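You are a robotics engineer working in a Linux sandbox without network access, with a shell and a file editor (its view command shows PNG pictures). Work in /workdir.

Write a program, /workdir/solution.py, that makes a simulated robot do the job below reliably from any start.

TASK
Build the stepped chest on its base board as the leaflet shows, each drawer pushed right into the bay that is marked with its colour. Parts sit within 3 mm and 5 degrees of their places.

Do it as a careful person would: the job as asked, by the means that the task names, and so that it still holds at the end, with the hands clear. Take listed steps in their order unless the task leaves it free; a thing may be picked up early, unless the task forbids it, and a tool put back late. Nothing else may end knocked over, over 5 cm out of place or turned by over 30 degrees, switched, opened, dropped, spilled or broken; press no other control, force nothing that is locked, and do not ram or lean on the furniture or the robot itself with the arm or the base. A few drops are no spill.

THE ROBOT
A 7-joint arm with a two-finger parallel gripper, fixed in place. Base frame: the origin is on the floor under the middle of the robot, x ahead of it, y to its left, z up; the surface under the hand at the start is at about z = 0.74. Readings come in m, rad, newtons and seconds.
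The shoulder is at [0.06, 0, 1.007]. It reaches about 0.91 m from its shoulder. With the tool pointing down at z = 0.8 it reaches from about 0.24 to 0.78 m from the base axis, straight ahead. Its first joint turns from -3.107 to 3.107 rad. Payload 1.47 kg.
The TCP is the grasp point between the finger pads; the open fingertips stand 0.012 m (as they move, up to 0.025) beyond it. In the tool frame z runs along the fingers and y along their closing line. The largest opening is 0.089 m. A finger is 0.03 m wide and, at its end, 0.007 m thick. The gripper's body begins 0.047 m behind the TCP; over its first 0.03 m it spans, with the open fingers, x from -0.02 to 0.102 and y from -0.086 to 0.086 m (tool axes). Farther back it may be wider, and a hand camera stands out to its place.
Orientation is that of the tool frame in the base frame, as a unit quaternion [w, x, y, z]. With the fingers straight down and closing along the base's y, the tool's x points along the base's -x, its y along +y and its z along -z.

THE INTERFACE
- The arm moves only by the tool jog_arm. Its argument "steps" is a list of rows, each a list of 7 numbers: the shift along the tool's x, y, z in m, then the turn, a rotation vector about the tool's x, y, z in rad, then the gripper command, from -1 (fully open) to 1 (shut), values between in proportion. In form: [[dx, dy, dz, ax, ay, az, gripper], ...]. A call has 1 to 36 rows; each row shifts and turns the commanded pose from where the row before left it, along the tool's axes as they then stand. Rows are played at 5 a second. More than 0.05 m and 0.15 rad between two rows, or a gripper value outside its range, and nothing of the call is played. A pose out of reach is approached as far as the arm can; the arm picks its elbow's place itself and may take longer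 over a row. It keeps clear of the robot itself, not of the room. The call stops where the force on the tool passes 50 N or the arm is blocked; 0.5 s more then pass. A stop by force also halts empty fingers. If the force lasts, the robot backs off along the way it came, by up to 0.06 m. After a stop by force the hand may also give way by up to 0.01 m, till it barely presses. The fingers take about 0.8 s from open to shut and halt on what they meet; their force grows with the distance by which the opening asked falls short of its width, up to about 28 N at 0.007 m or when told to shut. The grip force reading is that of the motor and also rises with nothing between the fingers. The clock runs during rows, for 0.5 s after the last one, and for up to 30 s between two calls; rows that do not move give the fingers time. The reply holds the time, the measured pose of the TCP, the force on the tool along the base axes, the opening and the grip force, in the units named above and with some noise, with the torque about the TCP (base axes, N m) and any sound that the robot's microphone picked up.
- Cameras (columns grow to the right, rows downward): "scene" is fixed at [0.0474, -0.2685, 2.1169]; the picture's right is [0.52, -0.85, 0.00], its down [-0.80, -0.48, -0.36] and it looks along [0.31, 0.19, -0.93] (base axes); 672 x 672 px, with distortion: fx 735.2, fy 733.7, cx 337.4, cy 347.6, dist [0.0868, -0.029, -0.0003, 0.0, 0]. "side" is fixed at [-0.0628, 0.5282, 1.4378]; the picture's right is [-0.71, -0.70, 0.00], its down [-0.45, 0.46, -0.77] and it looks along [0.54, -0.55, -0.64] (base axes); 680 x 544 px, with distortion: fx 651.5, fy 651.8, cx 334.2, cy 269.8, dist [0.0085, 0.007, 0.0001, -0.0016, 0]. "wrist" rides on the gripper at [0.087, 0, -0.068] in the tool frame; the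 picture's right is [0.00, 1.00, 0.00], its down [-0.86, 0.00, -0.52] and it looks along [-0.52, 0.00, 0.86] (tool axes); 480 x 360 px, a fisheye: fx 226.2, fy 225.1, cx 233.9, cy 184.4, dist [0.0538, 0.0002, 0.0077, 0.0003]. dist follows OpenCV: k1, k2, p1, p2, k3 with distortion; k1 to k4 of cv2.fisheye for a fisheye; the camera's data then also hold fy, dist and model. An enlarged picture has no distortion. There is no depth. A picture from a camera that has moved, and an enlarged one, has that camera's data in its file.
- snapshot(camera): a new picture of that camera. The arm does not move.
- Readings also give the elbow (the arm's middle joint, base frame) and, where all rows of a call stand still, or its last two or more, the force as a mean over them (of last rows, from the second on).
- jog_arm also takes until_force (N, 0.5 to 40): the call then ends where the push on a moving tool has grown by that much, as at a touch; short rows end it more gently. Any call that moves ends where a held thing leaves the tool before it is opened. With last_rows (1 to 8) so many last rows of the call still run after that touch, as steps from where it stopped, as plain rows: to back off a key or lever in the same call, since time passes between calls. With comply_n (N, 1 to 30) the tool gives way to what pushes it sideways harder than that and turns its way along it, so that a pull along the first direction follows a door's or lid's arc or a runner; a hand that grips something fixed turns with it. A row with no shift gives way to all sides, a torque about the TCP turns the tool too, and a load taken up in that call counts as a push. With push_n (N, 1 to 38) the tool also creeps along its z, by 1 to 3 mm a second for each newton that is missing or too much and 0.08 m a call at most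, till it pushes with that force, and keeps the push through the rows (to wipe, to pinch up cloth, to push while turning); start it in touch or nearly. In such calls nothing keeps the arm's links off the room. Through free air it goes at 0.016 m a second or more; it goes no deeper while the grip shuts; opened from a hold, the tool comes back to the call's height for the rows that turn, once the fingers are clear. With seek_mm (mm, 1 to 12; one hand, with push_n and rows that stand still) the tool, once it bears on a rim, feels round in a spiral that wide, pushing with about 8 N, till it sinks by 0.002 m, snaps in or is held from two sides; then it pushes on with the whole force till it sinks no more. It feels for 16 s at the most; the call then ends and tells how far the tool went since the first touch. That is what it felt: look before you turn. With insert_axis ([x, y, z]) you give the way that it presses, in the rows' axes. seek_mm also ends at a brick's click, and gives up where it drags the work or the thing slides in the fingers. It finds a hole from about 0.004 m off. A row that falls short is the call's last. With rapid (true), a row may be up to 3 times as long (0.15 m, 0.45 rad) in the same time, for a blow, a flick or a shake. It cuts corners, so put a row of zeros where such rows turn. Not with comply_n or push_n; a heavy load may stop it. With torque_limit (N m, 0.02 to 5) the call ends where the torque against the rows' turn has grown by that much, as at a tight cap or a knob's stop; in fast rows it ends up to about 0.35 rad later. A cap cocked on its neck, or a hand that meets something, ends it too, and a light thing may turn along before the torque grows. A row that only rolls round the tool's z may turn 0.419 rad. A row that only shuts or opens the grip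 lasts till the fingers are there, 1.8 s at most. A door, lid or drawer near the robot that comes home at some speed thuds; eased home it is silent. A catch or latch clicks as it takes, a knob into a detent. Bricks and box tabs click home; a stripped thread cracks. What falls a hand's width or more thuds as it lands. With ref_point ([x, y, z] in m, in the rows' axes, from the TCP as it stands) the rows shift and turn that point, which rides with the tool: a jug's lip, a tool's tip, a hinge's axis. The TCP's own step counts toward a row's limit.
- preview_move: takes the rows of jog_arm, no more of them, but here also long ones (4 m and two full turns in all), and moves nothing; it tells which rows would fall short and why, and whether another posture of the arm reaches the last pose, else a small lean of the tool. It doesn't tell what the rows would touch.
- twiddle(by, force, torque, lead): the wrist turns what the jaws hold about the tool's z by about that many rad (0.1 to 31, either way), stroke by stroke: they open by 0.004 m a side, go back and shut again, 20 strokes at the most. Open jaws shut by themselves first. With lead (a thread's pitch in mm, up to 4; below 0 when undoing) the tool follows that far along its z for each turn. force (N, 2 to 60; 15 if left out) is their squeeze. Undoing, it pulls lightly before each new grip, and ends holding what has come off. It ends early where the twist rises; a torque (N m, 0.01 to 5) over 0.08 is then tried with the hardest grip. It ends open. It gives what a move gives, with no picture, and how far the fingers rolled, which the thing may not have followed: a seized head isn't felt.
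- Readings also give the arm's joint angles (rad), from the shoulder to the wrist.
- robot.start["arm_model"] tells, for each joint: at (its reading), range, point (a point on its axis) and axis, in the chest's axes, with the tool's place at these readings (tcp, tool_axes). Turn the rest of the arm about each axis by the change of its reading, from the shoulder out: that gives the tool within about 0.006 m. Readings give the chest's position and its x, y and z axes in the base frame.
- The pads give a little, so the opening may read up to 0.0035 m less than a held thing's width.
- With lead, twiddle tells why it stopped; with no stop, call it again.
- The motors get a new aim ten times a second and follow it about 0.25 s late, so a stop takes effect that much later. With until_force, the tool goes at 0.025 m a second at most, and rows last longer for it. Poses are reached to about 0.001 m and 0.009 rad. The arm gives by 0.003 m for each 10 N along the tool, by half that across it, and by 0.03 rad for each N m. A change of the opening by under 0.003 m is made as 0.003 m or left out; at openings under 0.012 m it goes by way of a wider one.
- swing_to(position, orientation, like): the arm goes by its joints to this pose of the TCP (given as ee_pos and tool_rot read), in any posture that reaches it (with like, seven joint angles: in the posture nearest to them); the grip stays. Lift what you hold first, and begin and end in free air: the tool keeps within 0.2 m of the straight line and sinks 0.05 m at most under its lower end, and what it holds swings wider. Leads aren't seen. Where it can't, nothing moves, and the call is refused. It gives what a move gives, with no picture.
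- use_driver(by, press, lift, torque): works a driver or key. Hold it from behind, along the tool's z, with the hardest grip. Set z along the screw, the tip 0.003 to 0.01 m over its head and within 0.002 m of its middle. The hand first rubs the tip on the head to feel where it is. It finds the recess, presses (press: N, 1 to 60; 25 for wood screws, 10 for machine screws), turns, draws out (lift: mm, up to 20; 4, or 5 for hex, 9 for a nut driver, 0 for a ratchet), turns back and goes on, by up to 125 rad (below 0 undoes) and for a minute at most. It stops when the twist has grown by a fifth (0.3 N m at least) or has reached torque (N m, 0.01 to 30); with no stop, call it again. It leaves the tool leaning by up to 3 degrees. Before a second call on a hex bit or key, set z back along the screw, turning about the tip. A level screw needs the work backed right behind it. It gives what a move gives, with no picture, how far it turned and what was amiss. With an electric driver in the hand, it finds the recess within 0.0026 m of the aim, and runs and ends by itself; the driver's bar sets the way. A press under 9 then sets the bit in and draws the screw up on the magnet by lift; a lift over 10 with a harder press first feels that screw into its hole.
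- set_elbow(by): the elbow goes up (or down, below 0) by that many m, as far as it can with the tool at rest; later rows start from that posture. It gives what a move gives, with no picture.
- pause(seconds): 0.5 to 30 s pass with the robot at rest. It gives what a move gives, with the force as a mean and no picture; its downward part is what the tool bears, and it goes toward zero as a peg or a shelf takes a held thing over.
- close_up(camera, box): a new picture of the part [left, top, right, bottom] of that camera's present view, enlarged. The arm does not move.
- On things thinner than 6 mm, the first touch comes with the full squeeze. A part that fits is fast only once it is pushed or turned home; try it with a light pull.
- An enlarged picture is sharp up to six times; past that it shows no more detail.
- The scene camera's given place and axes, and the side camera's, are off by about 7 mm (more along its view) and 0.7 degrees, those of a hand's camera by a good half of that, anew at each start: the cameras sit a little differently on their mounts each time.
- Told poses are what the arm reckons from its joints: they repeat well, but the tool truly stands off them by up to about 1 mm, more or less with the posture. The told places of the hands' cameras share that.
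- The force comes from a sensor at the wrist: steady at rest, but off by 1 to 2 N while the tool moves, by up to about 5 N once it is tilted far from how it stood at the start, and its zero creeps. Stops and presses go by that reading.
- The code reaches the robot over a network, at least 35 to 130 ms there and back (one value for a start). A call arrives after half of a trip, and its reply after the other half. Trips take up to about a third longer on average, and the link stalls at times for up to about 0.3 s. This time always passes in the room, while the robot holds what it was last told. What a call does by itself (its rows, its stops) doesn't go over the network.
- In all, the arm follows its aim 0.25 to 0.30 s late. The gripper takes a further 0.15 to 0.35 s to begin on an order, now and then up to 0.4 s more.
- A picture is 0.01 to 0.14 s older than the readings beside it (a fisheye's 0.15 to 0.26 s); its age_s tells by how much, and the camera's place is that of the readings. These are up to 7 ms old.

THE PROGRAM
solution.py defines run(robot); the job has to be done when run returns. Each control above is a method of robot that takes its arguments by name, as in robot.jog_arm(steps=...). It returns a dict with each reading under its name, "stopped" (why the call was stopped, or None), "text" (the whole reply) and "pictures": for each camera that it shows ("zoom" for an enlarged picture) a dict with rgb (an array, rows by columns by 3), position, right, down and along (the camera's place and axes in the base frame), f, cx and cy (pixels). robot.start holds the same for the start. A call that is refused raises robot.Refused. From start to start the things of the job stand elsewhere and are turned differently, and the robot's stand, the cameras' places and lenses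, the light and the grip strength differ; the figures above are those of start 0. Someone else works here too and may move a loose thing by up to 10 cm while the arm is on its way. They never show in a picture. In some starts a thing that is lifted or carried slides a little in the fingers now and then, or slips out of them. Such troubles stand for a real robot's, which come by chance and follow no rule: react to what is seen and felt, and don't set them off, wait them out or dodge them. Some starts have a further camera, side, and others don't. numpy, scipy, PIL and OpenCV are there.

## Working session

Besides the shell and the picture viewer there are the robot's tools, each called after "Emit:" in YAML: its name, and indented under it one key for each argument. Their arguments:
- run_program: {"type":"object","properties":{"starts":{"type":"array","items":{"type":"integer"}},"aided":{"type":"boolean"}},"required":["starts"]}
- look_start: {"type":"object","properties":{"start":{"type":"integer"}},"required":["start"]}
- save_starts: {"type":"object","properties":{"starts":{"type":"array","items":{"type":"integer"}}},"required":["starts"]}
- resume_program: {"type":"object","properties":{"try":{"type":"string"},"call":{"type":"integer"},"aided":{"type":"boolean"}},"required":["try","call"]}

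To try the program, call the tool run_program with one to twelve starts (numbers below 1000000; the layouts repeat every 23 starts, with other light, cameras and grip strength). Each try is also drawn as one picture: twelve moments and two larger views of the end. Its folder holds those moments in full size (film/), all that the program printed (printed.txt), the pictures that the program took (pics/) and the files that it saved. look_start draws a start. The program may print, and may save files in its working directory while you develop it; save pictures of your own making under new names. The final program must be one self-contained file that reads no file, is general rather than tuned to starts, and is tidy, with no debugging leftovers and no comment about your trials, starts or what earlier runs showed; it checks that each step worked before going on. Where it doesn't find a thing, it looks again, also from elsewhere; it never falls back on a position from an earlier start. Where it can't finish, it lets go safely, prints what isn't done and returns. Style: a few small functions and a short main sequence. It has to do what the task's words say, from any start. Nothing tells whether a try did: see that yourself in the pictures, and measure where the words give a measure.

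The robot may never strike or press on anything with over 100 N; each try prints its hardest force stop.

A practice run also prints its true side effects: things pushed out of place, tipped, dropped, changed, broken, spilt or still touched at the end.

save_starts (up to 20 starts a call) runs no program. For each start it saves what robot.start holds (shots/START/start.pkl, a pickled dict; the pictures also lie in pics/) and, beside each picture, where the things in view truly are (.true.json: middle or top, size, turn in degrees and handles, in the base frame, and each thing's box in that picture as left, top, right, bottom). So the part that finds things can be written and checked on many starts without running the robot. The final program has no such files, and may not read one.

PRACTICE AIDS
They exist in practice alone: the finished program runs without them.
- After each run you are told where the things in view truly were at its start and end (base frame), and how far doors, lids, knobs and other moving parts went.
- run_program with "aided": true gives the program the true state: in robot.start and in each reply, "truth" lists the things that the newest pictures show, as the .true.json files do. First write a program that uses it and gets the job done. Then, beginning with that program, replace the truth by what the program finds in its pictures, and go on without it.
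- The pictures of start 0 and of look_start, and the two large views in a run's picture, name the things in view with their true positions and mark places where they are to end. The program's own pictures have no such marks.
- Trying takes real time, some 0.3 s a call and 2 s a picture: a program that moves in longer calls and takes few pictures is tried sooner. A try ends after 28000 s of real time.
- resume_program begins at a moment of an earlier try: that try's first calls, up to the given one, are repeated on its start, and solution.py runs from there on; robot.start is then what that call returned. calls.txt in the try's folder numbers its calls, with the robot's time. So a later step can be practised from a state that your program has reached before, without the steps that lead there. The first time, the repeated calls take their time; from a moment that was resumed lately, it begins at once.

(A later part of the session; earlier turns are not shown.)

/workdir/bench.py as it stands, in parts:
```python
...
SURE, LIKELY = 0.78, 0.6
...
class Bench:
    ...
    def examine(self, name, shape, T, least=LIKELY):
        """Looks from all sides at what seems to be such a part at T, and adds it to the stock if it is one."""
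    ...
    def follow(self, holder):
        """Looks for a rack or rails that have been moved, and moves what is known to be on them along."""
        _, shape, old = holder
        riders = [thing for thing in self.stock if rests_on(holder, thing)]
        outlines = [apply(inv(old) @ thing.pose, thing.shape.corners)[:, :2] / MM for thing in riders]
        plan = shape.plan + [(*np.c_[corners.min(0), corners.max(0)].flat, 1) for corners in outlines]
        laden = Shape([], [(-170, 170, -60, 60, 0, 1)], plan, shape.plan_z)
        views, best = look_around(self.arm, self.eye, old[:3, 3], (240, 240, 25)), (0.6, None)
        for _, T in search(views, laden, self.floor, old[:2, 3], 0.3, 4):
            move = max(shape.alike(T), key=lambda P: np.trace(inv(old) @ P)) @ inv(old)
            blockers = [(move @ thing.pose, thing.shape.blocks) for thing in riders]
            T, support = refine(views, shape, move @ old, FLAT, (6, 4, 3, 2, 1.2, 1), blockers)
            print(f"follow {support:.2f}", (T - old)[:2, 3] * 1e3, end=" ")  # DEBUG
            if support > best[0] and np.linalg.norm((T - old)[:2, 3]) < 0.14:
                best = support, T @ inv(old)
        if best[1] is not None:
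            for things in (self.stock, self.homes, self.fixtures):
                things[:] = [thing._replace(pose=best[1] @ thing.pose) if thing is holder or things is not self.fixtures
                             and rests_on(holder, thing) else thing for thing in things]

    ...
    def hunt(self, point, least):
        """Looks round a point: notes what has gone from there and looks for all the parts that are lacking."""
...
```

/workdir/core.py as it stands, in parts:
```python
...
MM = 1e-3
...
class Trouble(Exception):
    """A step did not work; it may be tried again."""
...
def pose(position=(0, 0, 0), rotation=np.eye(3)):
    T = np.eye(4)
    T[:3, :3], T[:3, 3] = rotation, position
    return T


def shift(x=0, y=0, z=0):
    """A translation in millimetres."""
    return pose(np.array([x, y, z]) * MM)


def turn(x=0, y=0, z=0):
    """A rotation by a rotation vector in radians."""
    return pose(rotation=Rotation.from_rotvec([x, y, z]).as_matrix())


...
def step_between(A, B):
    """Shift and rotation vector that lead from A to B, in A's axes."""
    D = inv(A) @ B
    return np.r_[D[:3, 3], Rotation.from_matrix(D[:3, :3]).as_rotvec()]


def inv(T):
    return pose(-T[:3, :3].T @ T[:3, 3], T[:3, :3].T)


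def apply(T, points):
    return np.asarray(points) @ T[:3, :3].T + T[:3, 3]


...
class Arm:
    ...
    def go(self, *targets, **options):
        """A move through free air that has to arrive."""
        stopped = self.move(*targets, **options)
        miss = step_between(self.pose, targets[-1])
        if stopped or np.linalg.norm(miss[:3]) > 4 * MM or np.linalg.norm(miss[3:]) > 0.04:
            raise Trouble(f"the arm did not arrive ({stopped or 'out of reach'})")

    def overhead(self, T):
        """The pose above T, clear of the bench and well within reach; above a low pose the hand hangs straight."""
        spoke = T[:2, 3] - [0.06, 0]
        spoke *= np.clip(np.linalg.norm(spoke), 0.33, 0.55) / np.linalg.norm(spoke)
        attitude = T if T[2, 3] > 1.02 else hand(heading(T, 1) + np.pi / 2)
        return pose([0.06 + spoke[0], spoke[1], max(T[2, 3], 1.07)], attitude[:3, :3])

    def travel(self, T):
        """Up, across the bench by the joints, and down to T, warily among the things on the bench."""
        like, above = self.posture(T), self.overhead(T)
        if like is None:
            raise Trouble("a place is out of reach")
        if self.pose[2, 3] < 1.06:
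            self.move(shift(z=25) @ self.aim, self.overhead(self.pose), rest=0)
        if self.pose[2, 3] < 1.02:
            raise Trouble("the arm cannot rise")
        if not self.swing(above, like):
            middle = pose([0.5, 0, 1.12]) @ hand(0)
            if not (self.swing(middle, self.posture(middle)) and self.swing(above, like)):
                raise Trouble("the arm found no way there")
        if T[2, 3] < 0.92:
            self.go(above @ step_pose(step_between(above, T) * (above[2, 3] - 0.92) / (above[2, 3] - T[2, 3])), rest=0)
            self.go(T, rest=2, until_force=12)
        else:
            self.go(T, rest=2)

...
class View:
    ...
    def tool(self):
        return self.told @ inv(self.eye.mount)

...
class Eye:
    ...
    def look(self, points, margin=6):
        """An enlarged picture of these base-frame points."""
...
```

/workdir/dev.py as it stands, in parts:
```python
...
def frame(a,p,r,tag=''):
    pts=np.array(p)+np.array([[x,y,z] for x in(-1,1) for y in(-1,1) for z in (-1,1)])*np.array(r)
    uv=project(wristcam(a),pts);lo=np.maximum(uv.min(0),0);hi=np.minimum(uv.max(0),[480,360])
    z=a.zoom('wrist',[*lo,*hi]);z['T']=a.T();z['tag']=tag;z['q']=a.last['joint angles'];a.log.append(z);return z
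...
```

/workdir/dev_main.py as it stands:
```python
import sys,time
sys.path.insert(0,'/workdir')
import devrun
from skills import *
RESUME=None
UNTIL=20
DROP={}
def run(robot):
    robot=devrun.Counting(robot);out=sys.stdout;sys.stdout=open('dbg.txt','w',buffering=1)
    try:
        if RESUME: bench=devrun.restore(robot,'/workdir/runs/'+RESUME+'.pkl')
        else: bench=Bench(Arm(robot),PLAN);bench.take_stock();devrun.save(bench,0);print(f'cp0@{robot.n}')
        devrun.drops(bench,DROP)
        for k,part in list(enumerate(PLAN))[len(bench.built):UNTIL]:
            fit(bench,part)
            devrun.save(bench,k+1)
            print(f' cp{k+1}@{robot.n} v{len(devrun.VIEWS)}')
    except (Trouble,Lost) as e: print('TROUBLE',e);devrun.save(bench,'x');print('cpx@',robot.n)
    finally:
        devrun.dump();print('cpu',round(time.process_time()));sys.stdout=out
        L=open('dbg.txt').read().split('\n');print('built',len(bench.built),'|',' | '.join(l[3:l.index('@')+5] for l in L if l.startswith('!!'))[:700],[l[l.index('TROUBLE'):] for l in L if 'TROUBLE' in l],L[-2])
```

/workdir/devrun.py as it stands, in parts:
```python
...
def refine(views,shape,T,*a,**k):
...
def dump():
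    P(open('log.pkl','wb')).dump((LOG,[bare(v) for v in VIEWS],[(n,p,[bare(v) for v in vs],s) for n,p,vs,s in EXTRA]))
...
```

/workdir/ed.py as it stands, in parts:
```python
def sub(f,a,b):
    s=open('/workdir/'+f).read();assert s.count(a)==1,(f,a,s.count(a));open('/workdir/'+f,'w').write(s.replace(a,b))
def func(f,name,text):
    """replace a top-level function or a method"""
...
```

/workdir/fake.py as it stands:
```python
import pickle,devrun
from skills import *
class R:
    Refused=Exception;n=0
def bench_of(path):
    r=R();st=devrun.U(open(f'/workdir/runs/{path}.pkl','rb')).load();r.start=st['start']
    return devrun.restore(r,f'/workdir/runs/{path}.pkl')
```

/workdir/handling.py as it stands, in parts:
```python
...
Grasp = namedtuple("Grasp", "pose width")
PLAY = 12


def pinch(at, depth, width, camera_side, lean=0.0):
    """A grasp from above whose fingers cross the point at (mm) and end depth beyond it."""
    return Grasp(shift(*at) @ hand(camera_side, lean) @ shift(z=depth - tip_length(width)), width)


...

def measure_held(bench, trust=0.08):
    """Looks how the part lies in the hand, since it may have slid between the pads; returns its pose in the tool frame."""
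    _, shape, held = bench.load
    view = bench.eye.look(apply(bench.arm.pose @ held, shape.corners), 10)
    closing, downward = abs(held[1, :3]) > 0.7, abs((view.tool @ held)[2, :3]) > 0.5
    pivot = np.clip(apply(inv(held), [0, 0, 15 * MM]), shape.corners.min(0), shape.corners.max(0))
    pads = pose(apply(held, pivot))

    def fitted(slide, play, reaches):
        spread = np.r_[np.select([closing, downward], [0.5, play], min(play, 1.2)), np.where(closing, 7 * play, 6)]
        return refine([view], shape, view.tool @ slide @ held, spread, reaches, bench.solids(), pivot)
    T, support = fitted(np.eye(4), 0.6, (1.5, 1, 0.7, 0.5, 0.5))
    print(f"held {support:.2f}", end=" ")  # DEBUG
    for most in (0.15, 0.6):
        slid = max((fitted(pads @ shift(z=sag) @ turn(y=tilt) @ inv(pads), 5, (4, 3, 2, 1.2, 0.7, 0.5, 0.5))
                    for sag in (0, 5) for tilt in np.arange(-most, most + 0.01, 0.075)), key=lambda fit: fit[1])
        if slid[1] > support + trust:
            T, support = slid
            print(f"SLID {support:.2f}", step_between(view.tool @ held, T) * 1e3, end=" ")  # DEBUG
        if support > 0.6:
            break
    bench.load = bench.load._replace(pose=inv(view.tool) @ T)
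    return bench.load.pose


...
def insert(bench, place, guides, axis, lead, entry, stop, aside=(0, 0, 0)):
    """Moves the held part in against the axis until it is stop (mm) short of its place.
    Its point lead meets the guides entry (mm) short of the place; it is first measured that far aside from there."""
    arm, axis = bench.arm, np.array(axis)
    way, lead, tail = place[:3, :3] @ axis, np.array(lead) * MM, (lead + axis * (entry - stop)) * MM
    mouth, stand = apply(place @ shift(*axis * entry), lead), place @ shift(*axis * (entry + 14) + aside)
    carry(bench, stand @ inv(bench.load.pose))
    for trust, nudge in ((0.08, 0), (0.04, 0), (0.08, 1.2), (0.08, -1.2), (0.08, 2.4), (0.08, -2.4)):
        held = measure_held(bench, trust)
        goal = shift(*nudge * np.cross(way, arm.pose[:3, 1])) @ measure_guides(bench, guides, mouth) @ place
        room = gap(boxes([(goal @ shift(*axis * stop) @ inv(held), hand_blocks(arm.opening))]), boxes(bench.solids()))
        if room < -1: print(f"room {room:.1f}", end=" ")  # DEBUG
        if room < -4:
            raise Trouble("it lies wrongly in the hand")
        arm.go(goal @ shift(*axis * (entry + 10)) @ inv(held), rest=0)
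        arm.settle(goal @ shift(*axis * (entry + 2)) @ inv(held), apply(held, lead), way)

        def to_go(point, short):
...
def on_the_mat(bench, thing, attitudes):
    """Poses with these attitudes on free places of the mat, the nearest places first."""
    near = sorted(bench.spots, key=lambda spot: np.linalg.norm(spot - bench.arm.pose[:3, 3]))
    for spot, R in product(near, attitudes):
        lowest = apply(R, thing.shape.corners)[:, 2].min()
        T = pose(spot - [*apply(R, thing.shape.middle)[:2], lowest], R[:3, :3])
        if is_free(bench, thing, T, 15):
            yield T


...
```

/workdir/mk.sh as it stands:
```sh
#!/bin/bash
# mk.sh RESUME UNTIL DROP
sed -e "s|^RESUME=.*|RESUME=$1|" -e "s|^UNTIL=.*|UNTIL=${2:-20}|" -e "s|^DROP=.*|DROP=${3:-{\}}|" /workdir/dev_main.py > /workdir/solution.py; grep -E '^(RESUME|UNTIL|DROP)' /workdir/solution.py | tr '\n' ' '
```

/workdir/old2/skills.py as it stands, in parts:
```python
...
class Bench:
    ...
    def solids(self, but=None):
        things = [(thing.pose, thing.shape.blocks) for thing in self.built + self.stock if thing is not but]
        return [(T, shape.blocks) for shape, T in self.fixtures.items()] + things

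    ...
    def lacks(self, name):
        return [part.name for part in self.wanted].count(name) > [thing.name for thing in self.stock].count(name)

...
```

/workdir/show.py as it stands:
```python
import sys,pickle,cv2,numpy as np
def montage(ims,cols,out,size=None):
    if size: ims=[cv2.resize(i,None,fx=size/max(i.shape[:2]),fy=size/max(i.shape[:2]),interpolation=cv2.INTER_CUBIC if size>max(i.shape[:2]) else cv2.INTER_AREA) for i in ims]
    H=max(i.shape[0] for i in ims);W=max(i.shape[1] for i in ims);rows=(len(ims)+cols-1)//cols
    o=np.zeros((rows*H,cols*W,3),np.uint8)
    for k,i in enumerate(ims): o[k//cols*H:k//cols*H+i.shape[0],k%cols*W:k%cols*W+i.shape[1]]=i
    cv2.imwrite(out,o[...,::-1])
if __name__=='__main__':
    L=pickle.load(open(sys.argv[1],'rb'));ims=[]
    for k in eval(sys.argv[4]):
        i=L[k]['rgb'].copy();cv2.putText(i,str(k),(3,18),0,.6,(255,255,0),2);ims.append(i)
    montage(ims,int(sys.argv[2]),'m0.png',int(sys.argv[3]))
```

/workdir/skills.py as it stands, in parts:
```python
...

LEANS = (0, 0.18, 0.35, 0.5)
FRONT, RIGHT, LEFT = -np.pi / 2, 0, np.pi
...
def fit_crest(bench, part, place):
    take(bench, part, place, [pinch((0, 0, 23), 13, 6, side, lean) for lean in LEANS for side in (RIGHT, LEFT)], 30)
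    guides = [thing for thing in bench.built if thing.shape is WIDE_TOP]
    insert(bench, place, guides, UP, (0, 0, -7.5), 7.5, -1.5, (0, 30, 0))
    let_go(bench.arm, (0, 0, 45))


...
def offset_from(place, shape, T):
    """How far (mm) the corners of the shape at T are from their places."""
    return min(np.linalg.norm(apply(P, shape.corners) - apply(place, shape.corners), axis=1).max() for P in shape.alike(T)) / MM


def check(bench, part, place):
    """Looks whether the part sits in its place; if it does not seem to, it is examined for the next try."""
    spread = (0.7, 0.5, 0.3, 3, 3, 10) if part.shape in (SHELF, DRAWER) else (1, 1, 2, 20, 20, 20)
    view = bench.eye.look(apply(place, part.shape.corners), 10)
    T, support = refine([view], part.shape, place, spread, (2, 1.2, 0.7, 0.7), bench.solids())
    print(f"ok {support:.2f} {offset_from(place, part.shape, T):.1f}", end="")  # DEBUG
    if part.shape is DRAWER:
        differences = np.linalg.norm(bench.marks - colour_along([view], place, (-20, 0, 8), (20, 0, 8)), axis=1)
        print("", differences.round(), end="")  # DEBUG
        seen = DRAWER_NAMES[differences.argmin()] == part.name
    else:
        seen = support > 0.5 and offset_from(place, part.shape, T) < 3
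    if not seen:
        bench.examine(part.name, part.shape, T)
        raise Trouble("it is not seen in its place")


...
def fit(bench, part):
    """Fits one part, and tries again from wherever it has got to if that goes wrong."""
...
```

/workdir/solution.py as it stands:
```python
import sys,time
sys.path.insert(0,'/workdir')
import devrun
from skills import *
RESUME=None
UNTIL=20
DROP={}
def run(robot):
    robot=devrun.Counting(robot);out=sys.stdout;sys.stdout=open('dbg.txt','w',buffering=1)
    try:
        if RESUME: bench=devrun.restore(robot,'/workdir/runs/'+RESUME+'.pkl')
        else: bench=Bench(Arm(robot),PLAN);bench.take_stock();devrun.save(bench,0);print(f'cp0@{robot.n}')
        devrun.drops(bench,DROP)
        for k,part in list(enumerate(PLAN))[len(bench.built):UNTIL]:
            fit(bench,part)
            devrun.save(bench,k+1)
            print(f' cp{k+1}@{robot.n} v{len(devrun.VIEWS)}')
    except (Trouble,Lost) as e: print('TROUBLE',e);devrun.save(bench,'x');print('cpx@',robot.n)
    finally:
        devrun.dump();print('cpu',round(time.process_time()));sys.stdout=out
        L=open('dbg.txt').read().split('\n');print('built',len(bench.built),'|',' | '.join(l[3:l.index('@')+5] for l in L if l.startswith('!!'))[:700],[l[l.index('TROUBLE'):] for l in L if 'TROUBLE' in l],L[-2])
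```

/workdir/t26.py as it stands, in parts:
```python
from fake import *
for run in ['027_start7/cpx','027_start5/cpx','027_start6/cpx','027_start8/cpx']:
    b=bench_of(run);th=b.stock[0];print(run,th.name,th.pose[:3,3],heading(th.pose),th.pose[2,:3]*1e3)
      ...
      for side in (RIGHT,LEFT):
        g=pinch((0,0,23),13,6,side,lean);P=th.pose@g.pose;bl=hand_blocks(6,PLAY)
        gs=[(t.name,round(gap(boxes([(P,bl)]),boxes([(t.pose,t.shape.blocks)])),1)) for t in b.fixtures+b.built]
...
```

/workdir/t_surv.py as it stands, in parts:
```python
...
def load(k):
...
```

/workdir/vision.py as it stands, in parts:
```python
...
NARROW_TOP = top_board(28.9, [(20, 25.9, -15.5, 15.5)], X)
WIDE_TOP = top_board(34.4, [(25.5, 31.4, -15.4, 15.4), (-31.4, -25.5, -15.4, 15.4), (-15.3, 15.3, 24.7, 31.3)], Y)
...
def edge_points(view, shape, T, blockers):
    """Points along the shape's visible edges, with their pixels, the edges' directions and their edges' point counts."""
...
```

```bash
cd /workdir; cat > lg2.py <<'E'
# python3 lg2.py run cols size ids : overlay of the best-supported fit of each view
import sys,devrun
from t_surv import *
L,V,X=devrun.load(sys.argv[1]);ims=[];size=int(sys.argv[3])
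for i in eval(sys.argv[4]):
    ls=[l for l in L if i in l['ids']];v=V[i];z=size/480
    im=cv2.resize(v.rgb,None,fx=z,fy=z,interpolation=cv2.INTER_CUBIC)
    l=max(ls,key=lambda l:l['sup']);bl=l['k'].get('blockers',l['a'][2] if len(l['a'])>2 else ())
    pts,px,run,_=edge_points(v,l['shape'],l['T'],bl)
    for p in (px+.5)*z-.5: cv2.circle(im,tuple((p*16).astype(int)),12,(0,255,255),-1,cv2.LINE_AA,4)
    print(i,l['who'],round(l['sup'],2),step_between(ls[0]['T0'],l['T'])*1e3)
    cv2.putText(im,str(i),(3,18),0,.6,(255,255,0),2);ims.append(im)
montage(ims,int(sys.argv[2]),'m0.png')
E
python3 lg2.py 027_start5 3 480 '[18,19,21,23,25,39]'
```

```text
18 <genexpr> 0.85 [ 0.2 -0.2 -0.2 -0.1  0.  -7.2]
19 fitted 0.69 [   0.1  -16.7   -6.7 -146.8    0.    -1.6]
21 fitted 0.68 [  0.1  17.5  -2.7 136.2  -0.4  -0.7]
23 fitted 0.79 [  0.  -12.7   2.8 -98.2   0.   -0.9]
25 fitted 0.79 [-0.1 -0.5  0.2 -4.   0.7 -0.4]
39 fitted 0.9 [  0.2  15.1   1.4 109.2  -0.7   1.6]
```

View /workdir/m0.png

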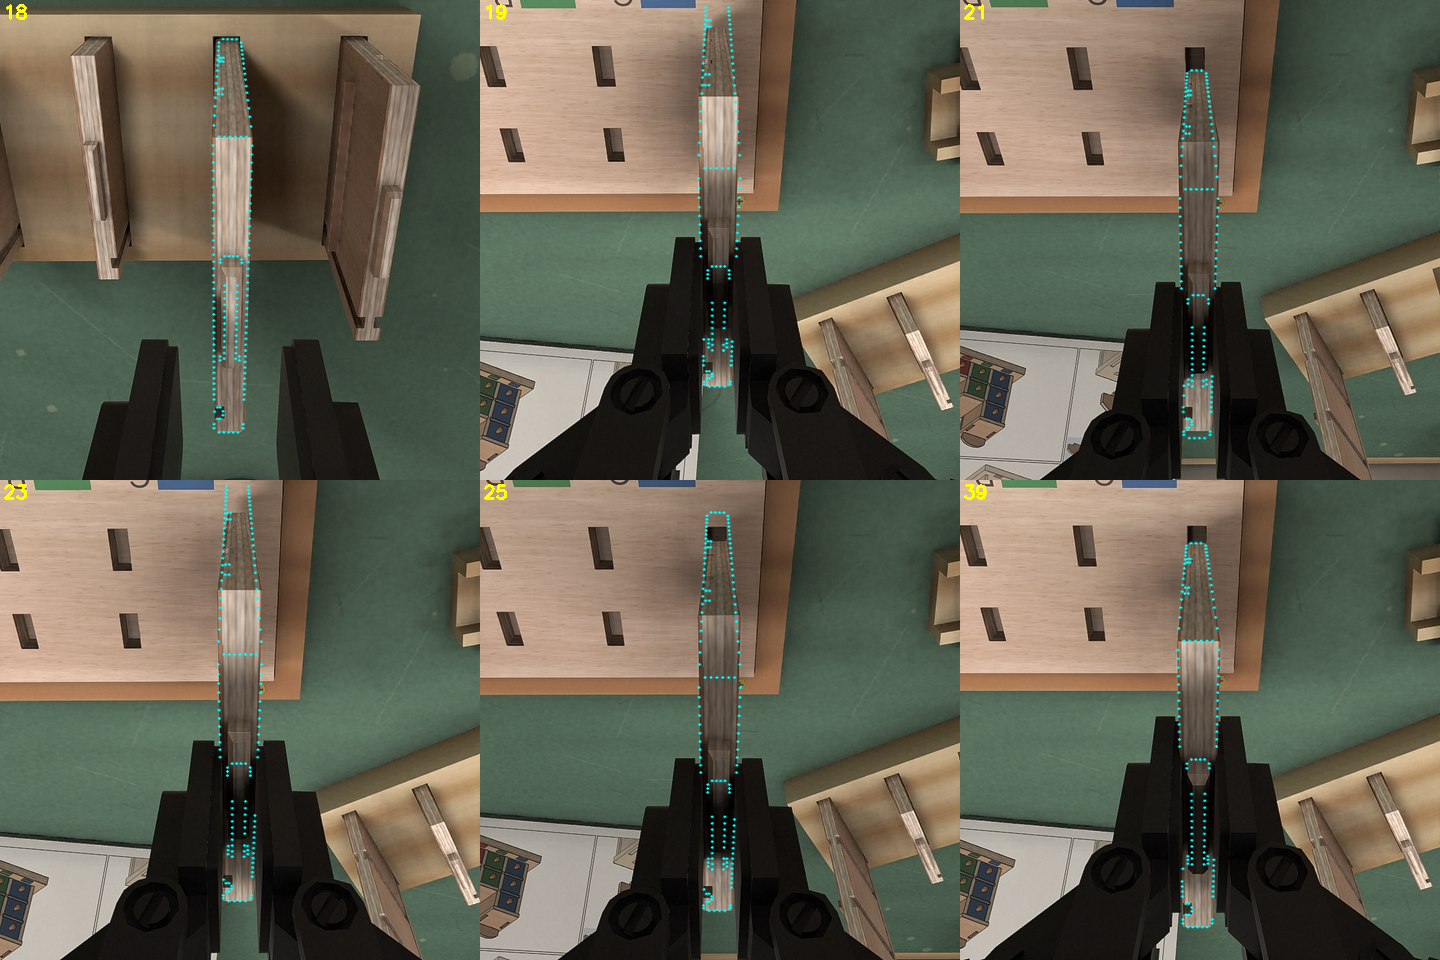

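```bash
cd /workdir; cat > t27.py <<'E'
import sys,time,devrun
from t_surv import *
from skills import *
rf=devrun._refine
def new(view,shape,held,solids,trust=0.08):
    closing, downward = abs(held[1, :3]) > 0.7, abs((view.tool @ held)[2, :3]) > 0.5
    pivot = np.clip(apply(inv(held), [0, 0, 15 * MM]), shape.corners.min(0), shape.corners.max(0))
    pads = pose(apply(held, pivot))
    def fitted(T, play, reaches):
        spread = np.r_[np.where(closing, 0.5, play), np.where(closing, 10 * play, 6+3*(play>1)*play)]
        return rf([view], shape, T, spread, reaches, solids, pivot)
    T, support = fitted(view.tool@held, 0.6, (1.5, 1, 0.7, 0.5, 0.5))
    s0=support
    for slides,sags,tilts in (((0,),(0,5),(-.15,-.075,0,.075,.15)),((-12,-6,0,6,12),(-4,2,8),(-.15,-.05,.05,.15)),((-6,0,6),(0,6),(-.55,-.45,-.35,-.25,.25,.35,.45,.55))):
        rough=sorted((fitted(view.tool@pads@shift(x,0,z)@turn(y=t)@inv(pads)@held,4,(4,3,2,1.2)) for x,z,t in product(slides,sags,tilts)),key=lambda f:-f[1])
        slid=max((fitted(P,2,(1.5,1,.7,.5,.5)) for P,_ in rough[:4]),key=lambda f:f[1])
        if slid[1]>support+trust: T,support=slid
        if support>0.87: break
    return T,support,s0
ims=[]
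for run in sys.argv[1:]:
    L,V,X=devrun.load(run)
    for i in sorted({l['ids'][0] for l in L if l['who']=='fitted'}):
        ls=[l for l in L if l['ids']==[i]];l=ls[0];v=V[i];held=inv(v.tool)@l['T0']
        old=max(ls,key=lambda m:m['sup']-(0 if m is l else .08))
        t=time.time();T,s,s0=new(v,l['shape'],held,l['a'][2]);t=time.time()-t
        d=np.linalg.norm(apply(T,l['shape'].corners)-apply(old['T'],l['shape'].corners),axis=1).max()*1e3
        if d>0.8 or s<0.8:
            print(run,i,l['shape'].size.round(),f"first {s0:.2f} old {old['sup']:.2f} new {s:.2f} d {d:.1f} t {t:.1f}",step_between(l['T0'],T)*1e3)
            im=v.rgb.copy();pts,px,_,_=edge_points(v,l['shape'],T,l['a'][2])
            for p in px: cv2.circle(im,tuple((p*16).astype(int)),12,(0,255,255),-1,cv2.LINE_AA,4)
            cv2.putText(im,f'{run[-2:]} {i}',(3,18),0,.6,(255,255,0),2);ims.append(im)
import pickle;pickle.dump(ims,open('/tmp/ims%s.pkl'%sys.argv[1][-1],'wb'))
E
(python3 t27.py 027_start0 027_start2 027_start5 > /tmp/a.txt &  python3 t27.py 027_start6 027_start7 027_start8 > /tmp/b.txt; wait); cat /tmp/a.txt /tmp/b.txt
```

```text
027_start0 29 [ 26.   2. 126.] first 0.97 old 0.97 new 0.97 d 0.8 t 0.6 [-1.1  0.5  0.3  1.5  3.8  1.7]
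027_start0 45 [29. 47.  8.] first 0.82 old 0.81 new 1.00 d 1.2 t 0.8 [ -0.3  -0.8  -0.   -6.7   3.6 -18.4]
027_start0 57 [26. 40.  6.] first 0.90 old 0.91 new 1.00 d 1.0 t 0.6 [-0.2  0.3  0.4  5.7 -7.1 14.5]
027_start0 71 [23. 78. 37.] first 0.85 old 0.98 new 0.85 d 1.0 t 8.0 [0.3 0.1 0.2 3.6 0.3 1.9]
027_start0 85 [23. 78. 37.] first 0.68 old 0.96 new 0.91 d 1.0 t 0.9 [  0.5  -0.2   0.1 -32.6   1.1   4. ]
027_start0 93 [23. 78. 37.] first 0.61 old 0.63 new 0.92 d 1.2 t 1.0 [ -0.3   0.6  -0.1   0.1  -7.1 -22.1]
027_start2 25 [ 4. 45. 46.] first 0.50 old 0.74 new 0.94 d 3.9 t 3.1 [  0.4  -0.8 -10.2 -17.1  -4.6   4.4]
027_start5 19 [  4.  45. 134.] first 0.52 old 0.69 new 0.85 d 25.1 t 6.0 [  1.    1.4 -10.9  78.4  -7.6  -0.1]
027_start5 21 [  4.  45. 134.] first 0.64 old 0.68 new 0.90 d 11.5 t 3.7 [  0.8  18.   -1.6 220.2  -6.3  -2.2]
027_start5 23 [  4.  45. 134.] first 0.71 old 0.79 new 0.98 d 18.4 t 3.7 [-0.1  0.6  0.9 82.7  0.7  3.4]
027_start5 25 [  4.  45. 134.] first 0.72 old 0.74 new 0.96 d 18.4 t 3.6 [  0.   13.2  -0.5 179.2  -0.6   2.2]
027_start5 27 [  4.  45. 134.] first 0.75 old 0.76 new 0.92 d 18.3 t 3.6 [  0.3  13.3  -0.6 177.7  -3.2  -1. ]
027_start5 29 [  4.  45. 134.] first 0.72 old 0.75 new 0.89 d 18.2 t 3.5 [ -0.5  13.1  -0.6 175.1   3.4   0.8]
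027_start5 31 [  4.  45. 134.] first 0.69 old 0.70 new 0.98 d 17.7 t 0.7 [ -1.2  13.   -0.6 173.4   9.    2.9]
027_start5 51 [ 4. 45. 46.] first 0.83 old 0.85 new 0.93 d 1.5 t 0.6 [ 0.2  1.  -0.8  6.6 -0.2  2.9]
027_start5 117 [23. 78. 37.] first 0.89 old 0.89 new 0.99 d 1.5 t 0.9 [ 0.   1.8 -0.1 15.6 -0.  -2.6]
027_start6 27 [ 8. 45. 90.] first 0.79 old 0.81 new 0.79 d 0.3 t 6.6 [-0.2  0.6 -0.2 -1.9  0.5 -1.4]
027_start6 115 [23. 78. 37.] first 0.82 old 0.82 new 0.96 d 2.4 t 0.9 [-0.6  2.  -0.9 18.5  1.  -9.7]
027_start7 41 [29. 47.  8.] first 0.82 old 0.83 new 1.00 d 1.0 t 0.9 [ -0.8  -0.1  -0.5  -8.4   5.3 -17.7]
027_start7 67 [26. 40.  6.] first 0.79 old 0.79 new 1.00 d 0.9 t 0.6 [  0.6   0.3  -0.   -5.5  -3.2 -17.1]
027_start7 90 [23. 78. 37.] first 0.89 old 0.88 new 0.97 d 1.6 t 0.9 [-0.1  1.5 -0.6 16.7  2.9  1.4]
027_start7 94 [23. 78. 37.] first 0.89 old 0.89 new 0.98 d 1.5 t 0.9 [-0.1  1.3 -0.5 17.8  2.8  5.9]
027_start8 47 [29. 47.  8.] first 0.57 old 0.69 new 0.99 d 5.4 t 0.9 [ 1.  -0.8  0.1 -3.  -2.5 30.7]
027_start8 51 [29. 47.  8.] first 0.80 old 0.90 new 0.98 d 1.3 t 0.9 [ 0.5 -0.8 -0.4 -2.   0.2 16.6]
027_start8 69 [26. 40.  6.] first 0.92 old 0.95 new 1.00 d 0.9 t 0.6 [  0.3   0.7  -0.2  10.6  -1.2 -13.3]
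027_start8 81 [23. 78. 37.] first 0.65 old 0.91 new 0.92 d 1.1 t 0.9 [ -0.7   0.8   0.1 -48.2   0.3 -16.6]
027_start8 92 [23. 78. 37.] first 0.67 old 0.68 new 0.93 d 1.1 t 1.1 [ 0.2  0.3 -0.  -6.9  3.2 19.3]
```

```bash
cd /workdir; python3 - <<'E'
from ed import *
func('handling.py','measure_held','''
def measure_held(bench, trust=0.06):
    """Looks how the part lies in the hand, since it may have slid between the pads; returns its pose in the tool frame."""
    _, shape, held = bench.load
    view = bench.eye.look(apply(bench.arm.pose @ held, shape.corners), 10)
    pivot = np.clip(apply(inv(held), [0, 0, 15 * MM]), shape.corners.min(0), shape.corners.max(0))
    closing, pads = abs(held[1, :3]) > 0.7, pose(apply(held, pivot))

    def fitted(T, play, reaches=(1.5, 1, 0.7, 0.5, 0.5)):
        spread = np.r_[np.where(closing, 0.5, play), np.where(closing, 10 * play, 4 + 4 * play)]
        return refine([view], shape, T, spread, reaches, bench.solids(), pivot)
    T, support = fitted(view.tool @ held, 0.6)
    print(f"held {support:.2f}", end=" ")  # DEBUG
    for enough, slides in SLIDES:
        if support < enough:
            starts = [view.tool @ pads @ shift(x, 0, z) @ turn(y=tilt) @ inv(pads) @ held for x, z, tilt in product(*slides)]
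            rough = sorted((fitted(P, 4, (4, 3, 2, 1.2)) for P in starts), key=lambda fit: -fit[1])
            slid = max((fitted(P, 2) for P, _ in rough[:4]), key=lambda fit: fit[1])
            if slid[1] > support + trust:
                T, support = slid
                print(f"SLID {support:.2f}", step_between(view.tool @ held, T) * 1e3, end=" ")  # DEBUG
    bench.load = bench.load._replace(pose=inv(view.tool) @ T)
    return bench.load.pose
''')
sub('handling.py','''PLAY = 12
''','''PLAY = 12
SLIDES = ((0.94, ([0], (0, 5), np.linspace(-0.15, 0.15, 5))),
          (0.87, (range(-12, 13, 6), (-4, 2, 8), np.linspace(-0.15, 0.15, 4))),
          (0.7, ((-6, 0, 6), (0, 6), np.linspace(-0.55, 0.55, 12))))
''')
sub('handling.py','''    for trust, nudge in ((0.08, 0), (0.04, 0), (0.08, 1.2), (0.08, -1.2), (0.08, 2.4), (0.08, -2.4)):
        held = measure_held(bench, trust)
''','''    for trust, nudge in ((0.06, 0), (0.03, 0), (0.06, 1.2), (0.06, -1.2), (0.06, 2.4), (0.06, -2.4)):
        before, held = bench.load.pose, measure_held(bench, trust)
        if np.linalg.norm(apply(held, lead) - apply(before, lead)) > 3 * MM:
            held = measure_held(bench, 0.03)
''')
sub('handling.py','def measure_held(bench, trust=0.06)','def measure_held(bench, trust)')
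sub('handling.py','''key=lambda spot: np.linalg.norm(spot - bench.arm.pose[:3, 3]))''','''key=lambda spot: np.linalg.norm(spot - bench.arm.pose[:3, 3])
                  + 3 * max(0, 0.45 - np.linalg.norm(spot[:2])))''')
sub('core.py','''        if self.pose[2, 3] < 1.02:
            raise Trouble("the arm cannot rise")
''','''        if self.pose[2, 3] < 1.02:
            self.go(self.overhead(self.pose) @ turn(z=-0.3 * self.reply["joint angles"][6]), rest=2)
''')
sub('skills.py','''[pinch((0, 0, 23), 13, 6, side, lean) for lean in LEANS for side in (RIGHT, LEFT)]''','''[pinch((0, 0, 23), 13 - 8 * lean, 6, side, lean) for lean in LEANS for side in (RIGHT, LEFT)]''')
sub('skills.py','LEANS = (0, 0.18, 0.35, 0.5)','LEANS = (0, 0.18, 0.35, 0.5, 0.65)')
sub('skills.py','''        seen = support > 0.5 and offset_from(place, part.shape, T) < 3
    if not seen:
        bench.examine(part.name, part.shape, T)
''','''        seen = support > (0.85 if part.shape in (NARROW_TOP, WIDE_TOP) else 0.6) and offset_from(place, part.shape, T) < 3
    if not seen:
        bench.hunt(place[:3, 3], SURE)
        if bench.lacks(part.name):
            bench.examine(part.name, part.shape, T)
''')
E
python3 t26.py | grep -E 'cpx|True$' | cut -c1-100; python3 lg2.py 027_start8 4 400 '[31,32,33,34,37,38,39]'
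```

```text
027_start7/cpx crest strip [ 0.6 -0.5  0.8] -1.6400375895746624 [   2.5   -3.3 1000. ]
027_start5/cpx crest strip [ 0.6 -0.5  0.8] -1.563002357638916 [   2.8   -2.1 1000. ]
027_start6/cpx crest strip [ 0.6 -0.5  0.8] -1.6368519559889394 [   1.5    0.1 1000. ]
027_start8/cpx crest strip [ 0.6 -0.5  0.8] -1.74378607235777 [   0.9   -3.3 1000. ]
31 fitted 0.98 [ 0.1 -0.2  0.1 -1.3  1.9  0.7]
32 measure_guides 0.93 [56.3 -0.1  0.1  0.4 -0.8 -0.4]
33 fitted 0.93 [ 0.1 -0.1  0.  -1.1  0.2  0.3]
34 measure_guides 0.94 [56.3 -0.2  0.1  0.3 -1.2 -1. ]
37 check 0.99 [-0.1  0.1  1.9 -3.3  9.1 -2.9]
38 <genexpr> 0.82 [ 0.1 -0.5  0.1  0.1  0.   2.8]
39 fitted 0.97 [ 0.1 -0.4  0.1 -1.3  4.   0.3]
```

View /workdir/m0.png

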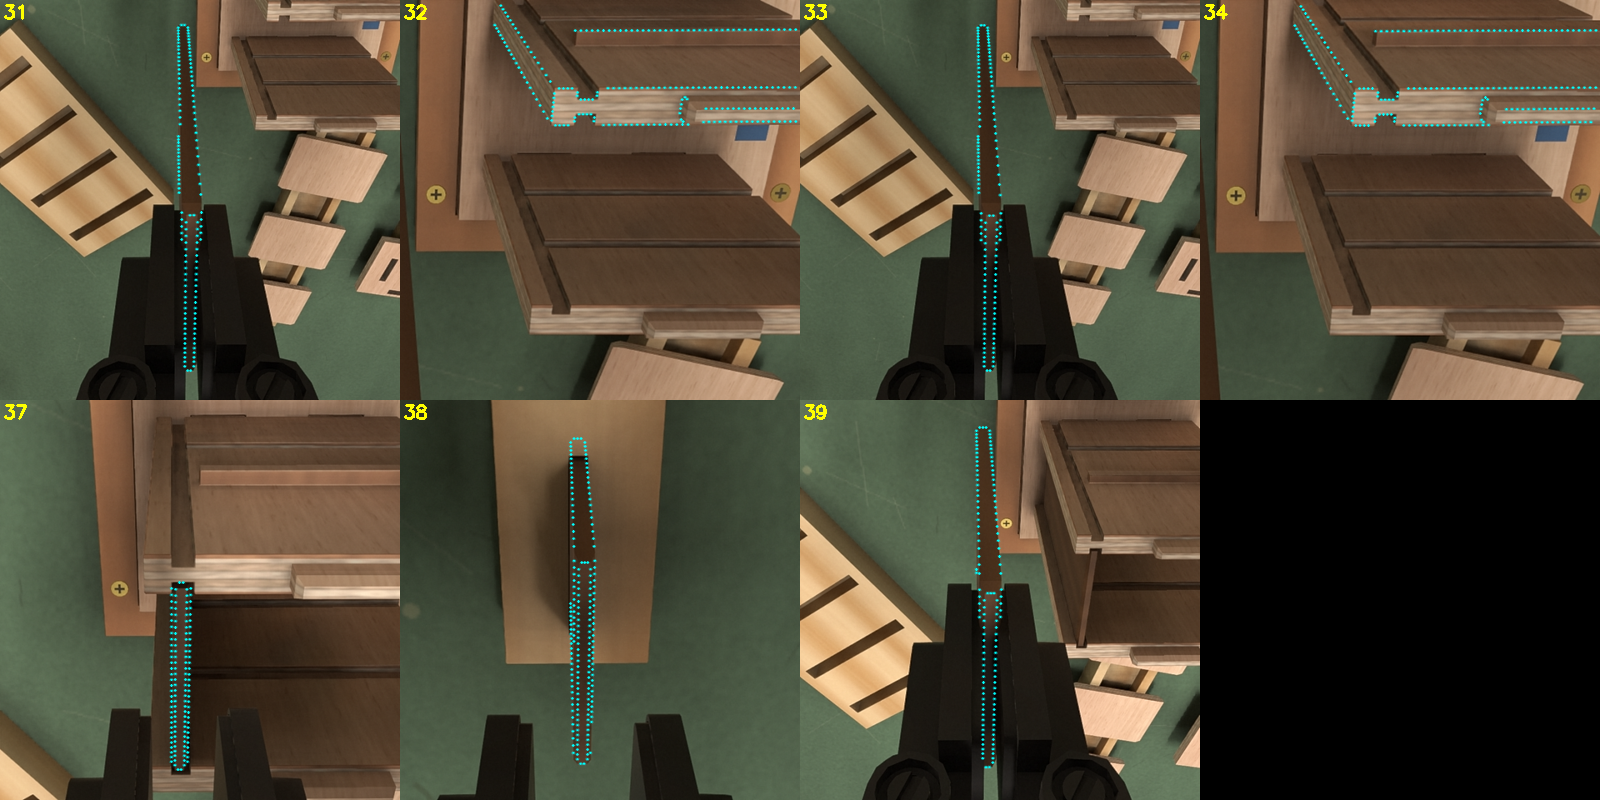

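```bash
cd /workdir; sed -i 's/pinch((0,0,23),13,6/pinch((0,0,23),13-8*lean,6/' t26.py; python3 t26.py | grep -E 'cpx|True$' | cut -c1-100; grep -o 'cp19@[0-9]*' runs/027_start6/dbg.txt;  ./mk.sh "'027_start6/cp19'"
```

```text
027_start7/cpx crest strip [ 0.6 -0.5  0.8] -1.6400375895746624 [   2.5   -3.3 1000. ]
0.5 3.141592653589793 [('holder', np.float64(1.9))] True True True
0.65 3.141592653589793 [('holder', np.float64(1.8))] True True True
027_start5/cpx crest strip [ 0.6 -0.5  0.8] -1.563002357638916 [   2.8   -2.1 1000. ]
0.35 3.141592653589793 [('holder', np.float64(2.3))] True True True
0.5 3.141592653589793 [('holder', np.float64(1.9))] True True True
0.65 3.141592653589793 [('holder', np.float64(1.8))] True True True
027_start6/cpx crest strip [ 0.6 -0.5  0.8] -1.6368519559889394 [   1.5    0.1 1000. ]
0.35 3.141592653589793 [('holder', np.float64(2.3))] True True True
0.5 3.141592653589793 [('holder', np.float64(1.9))] True True True
0.65 3.141592653589793 [('holder', np.float64(1.8))] True True True
027_start8/cpx crest strip [ 0.6 -0.5  0.8] -1.74378607235777 [   0.9   -3.3 1000. ]
0.35 3.141592653589793 [('holder', np.float64(2.4))] True True True
0.5 3.141592653589793 [('holder', np.float64(2.1))] True True True
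0.65 3.141592653589793 [('holder', np.float64(1.9))] True True True
cp19@736
RESUME='027_start6/cp19' UNTIL=20 DROP={} 
```

```bash
cd /workdir; ./mk.sh None
```

```text
RESUME=None UNTIL=20 DROP={} 
```

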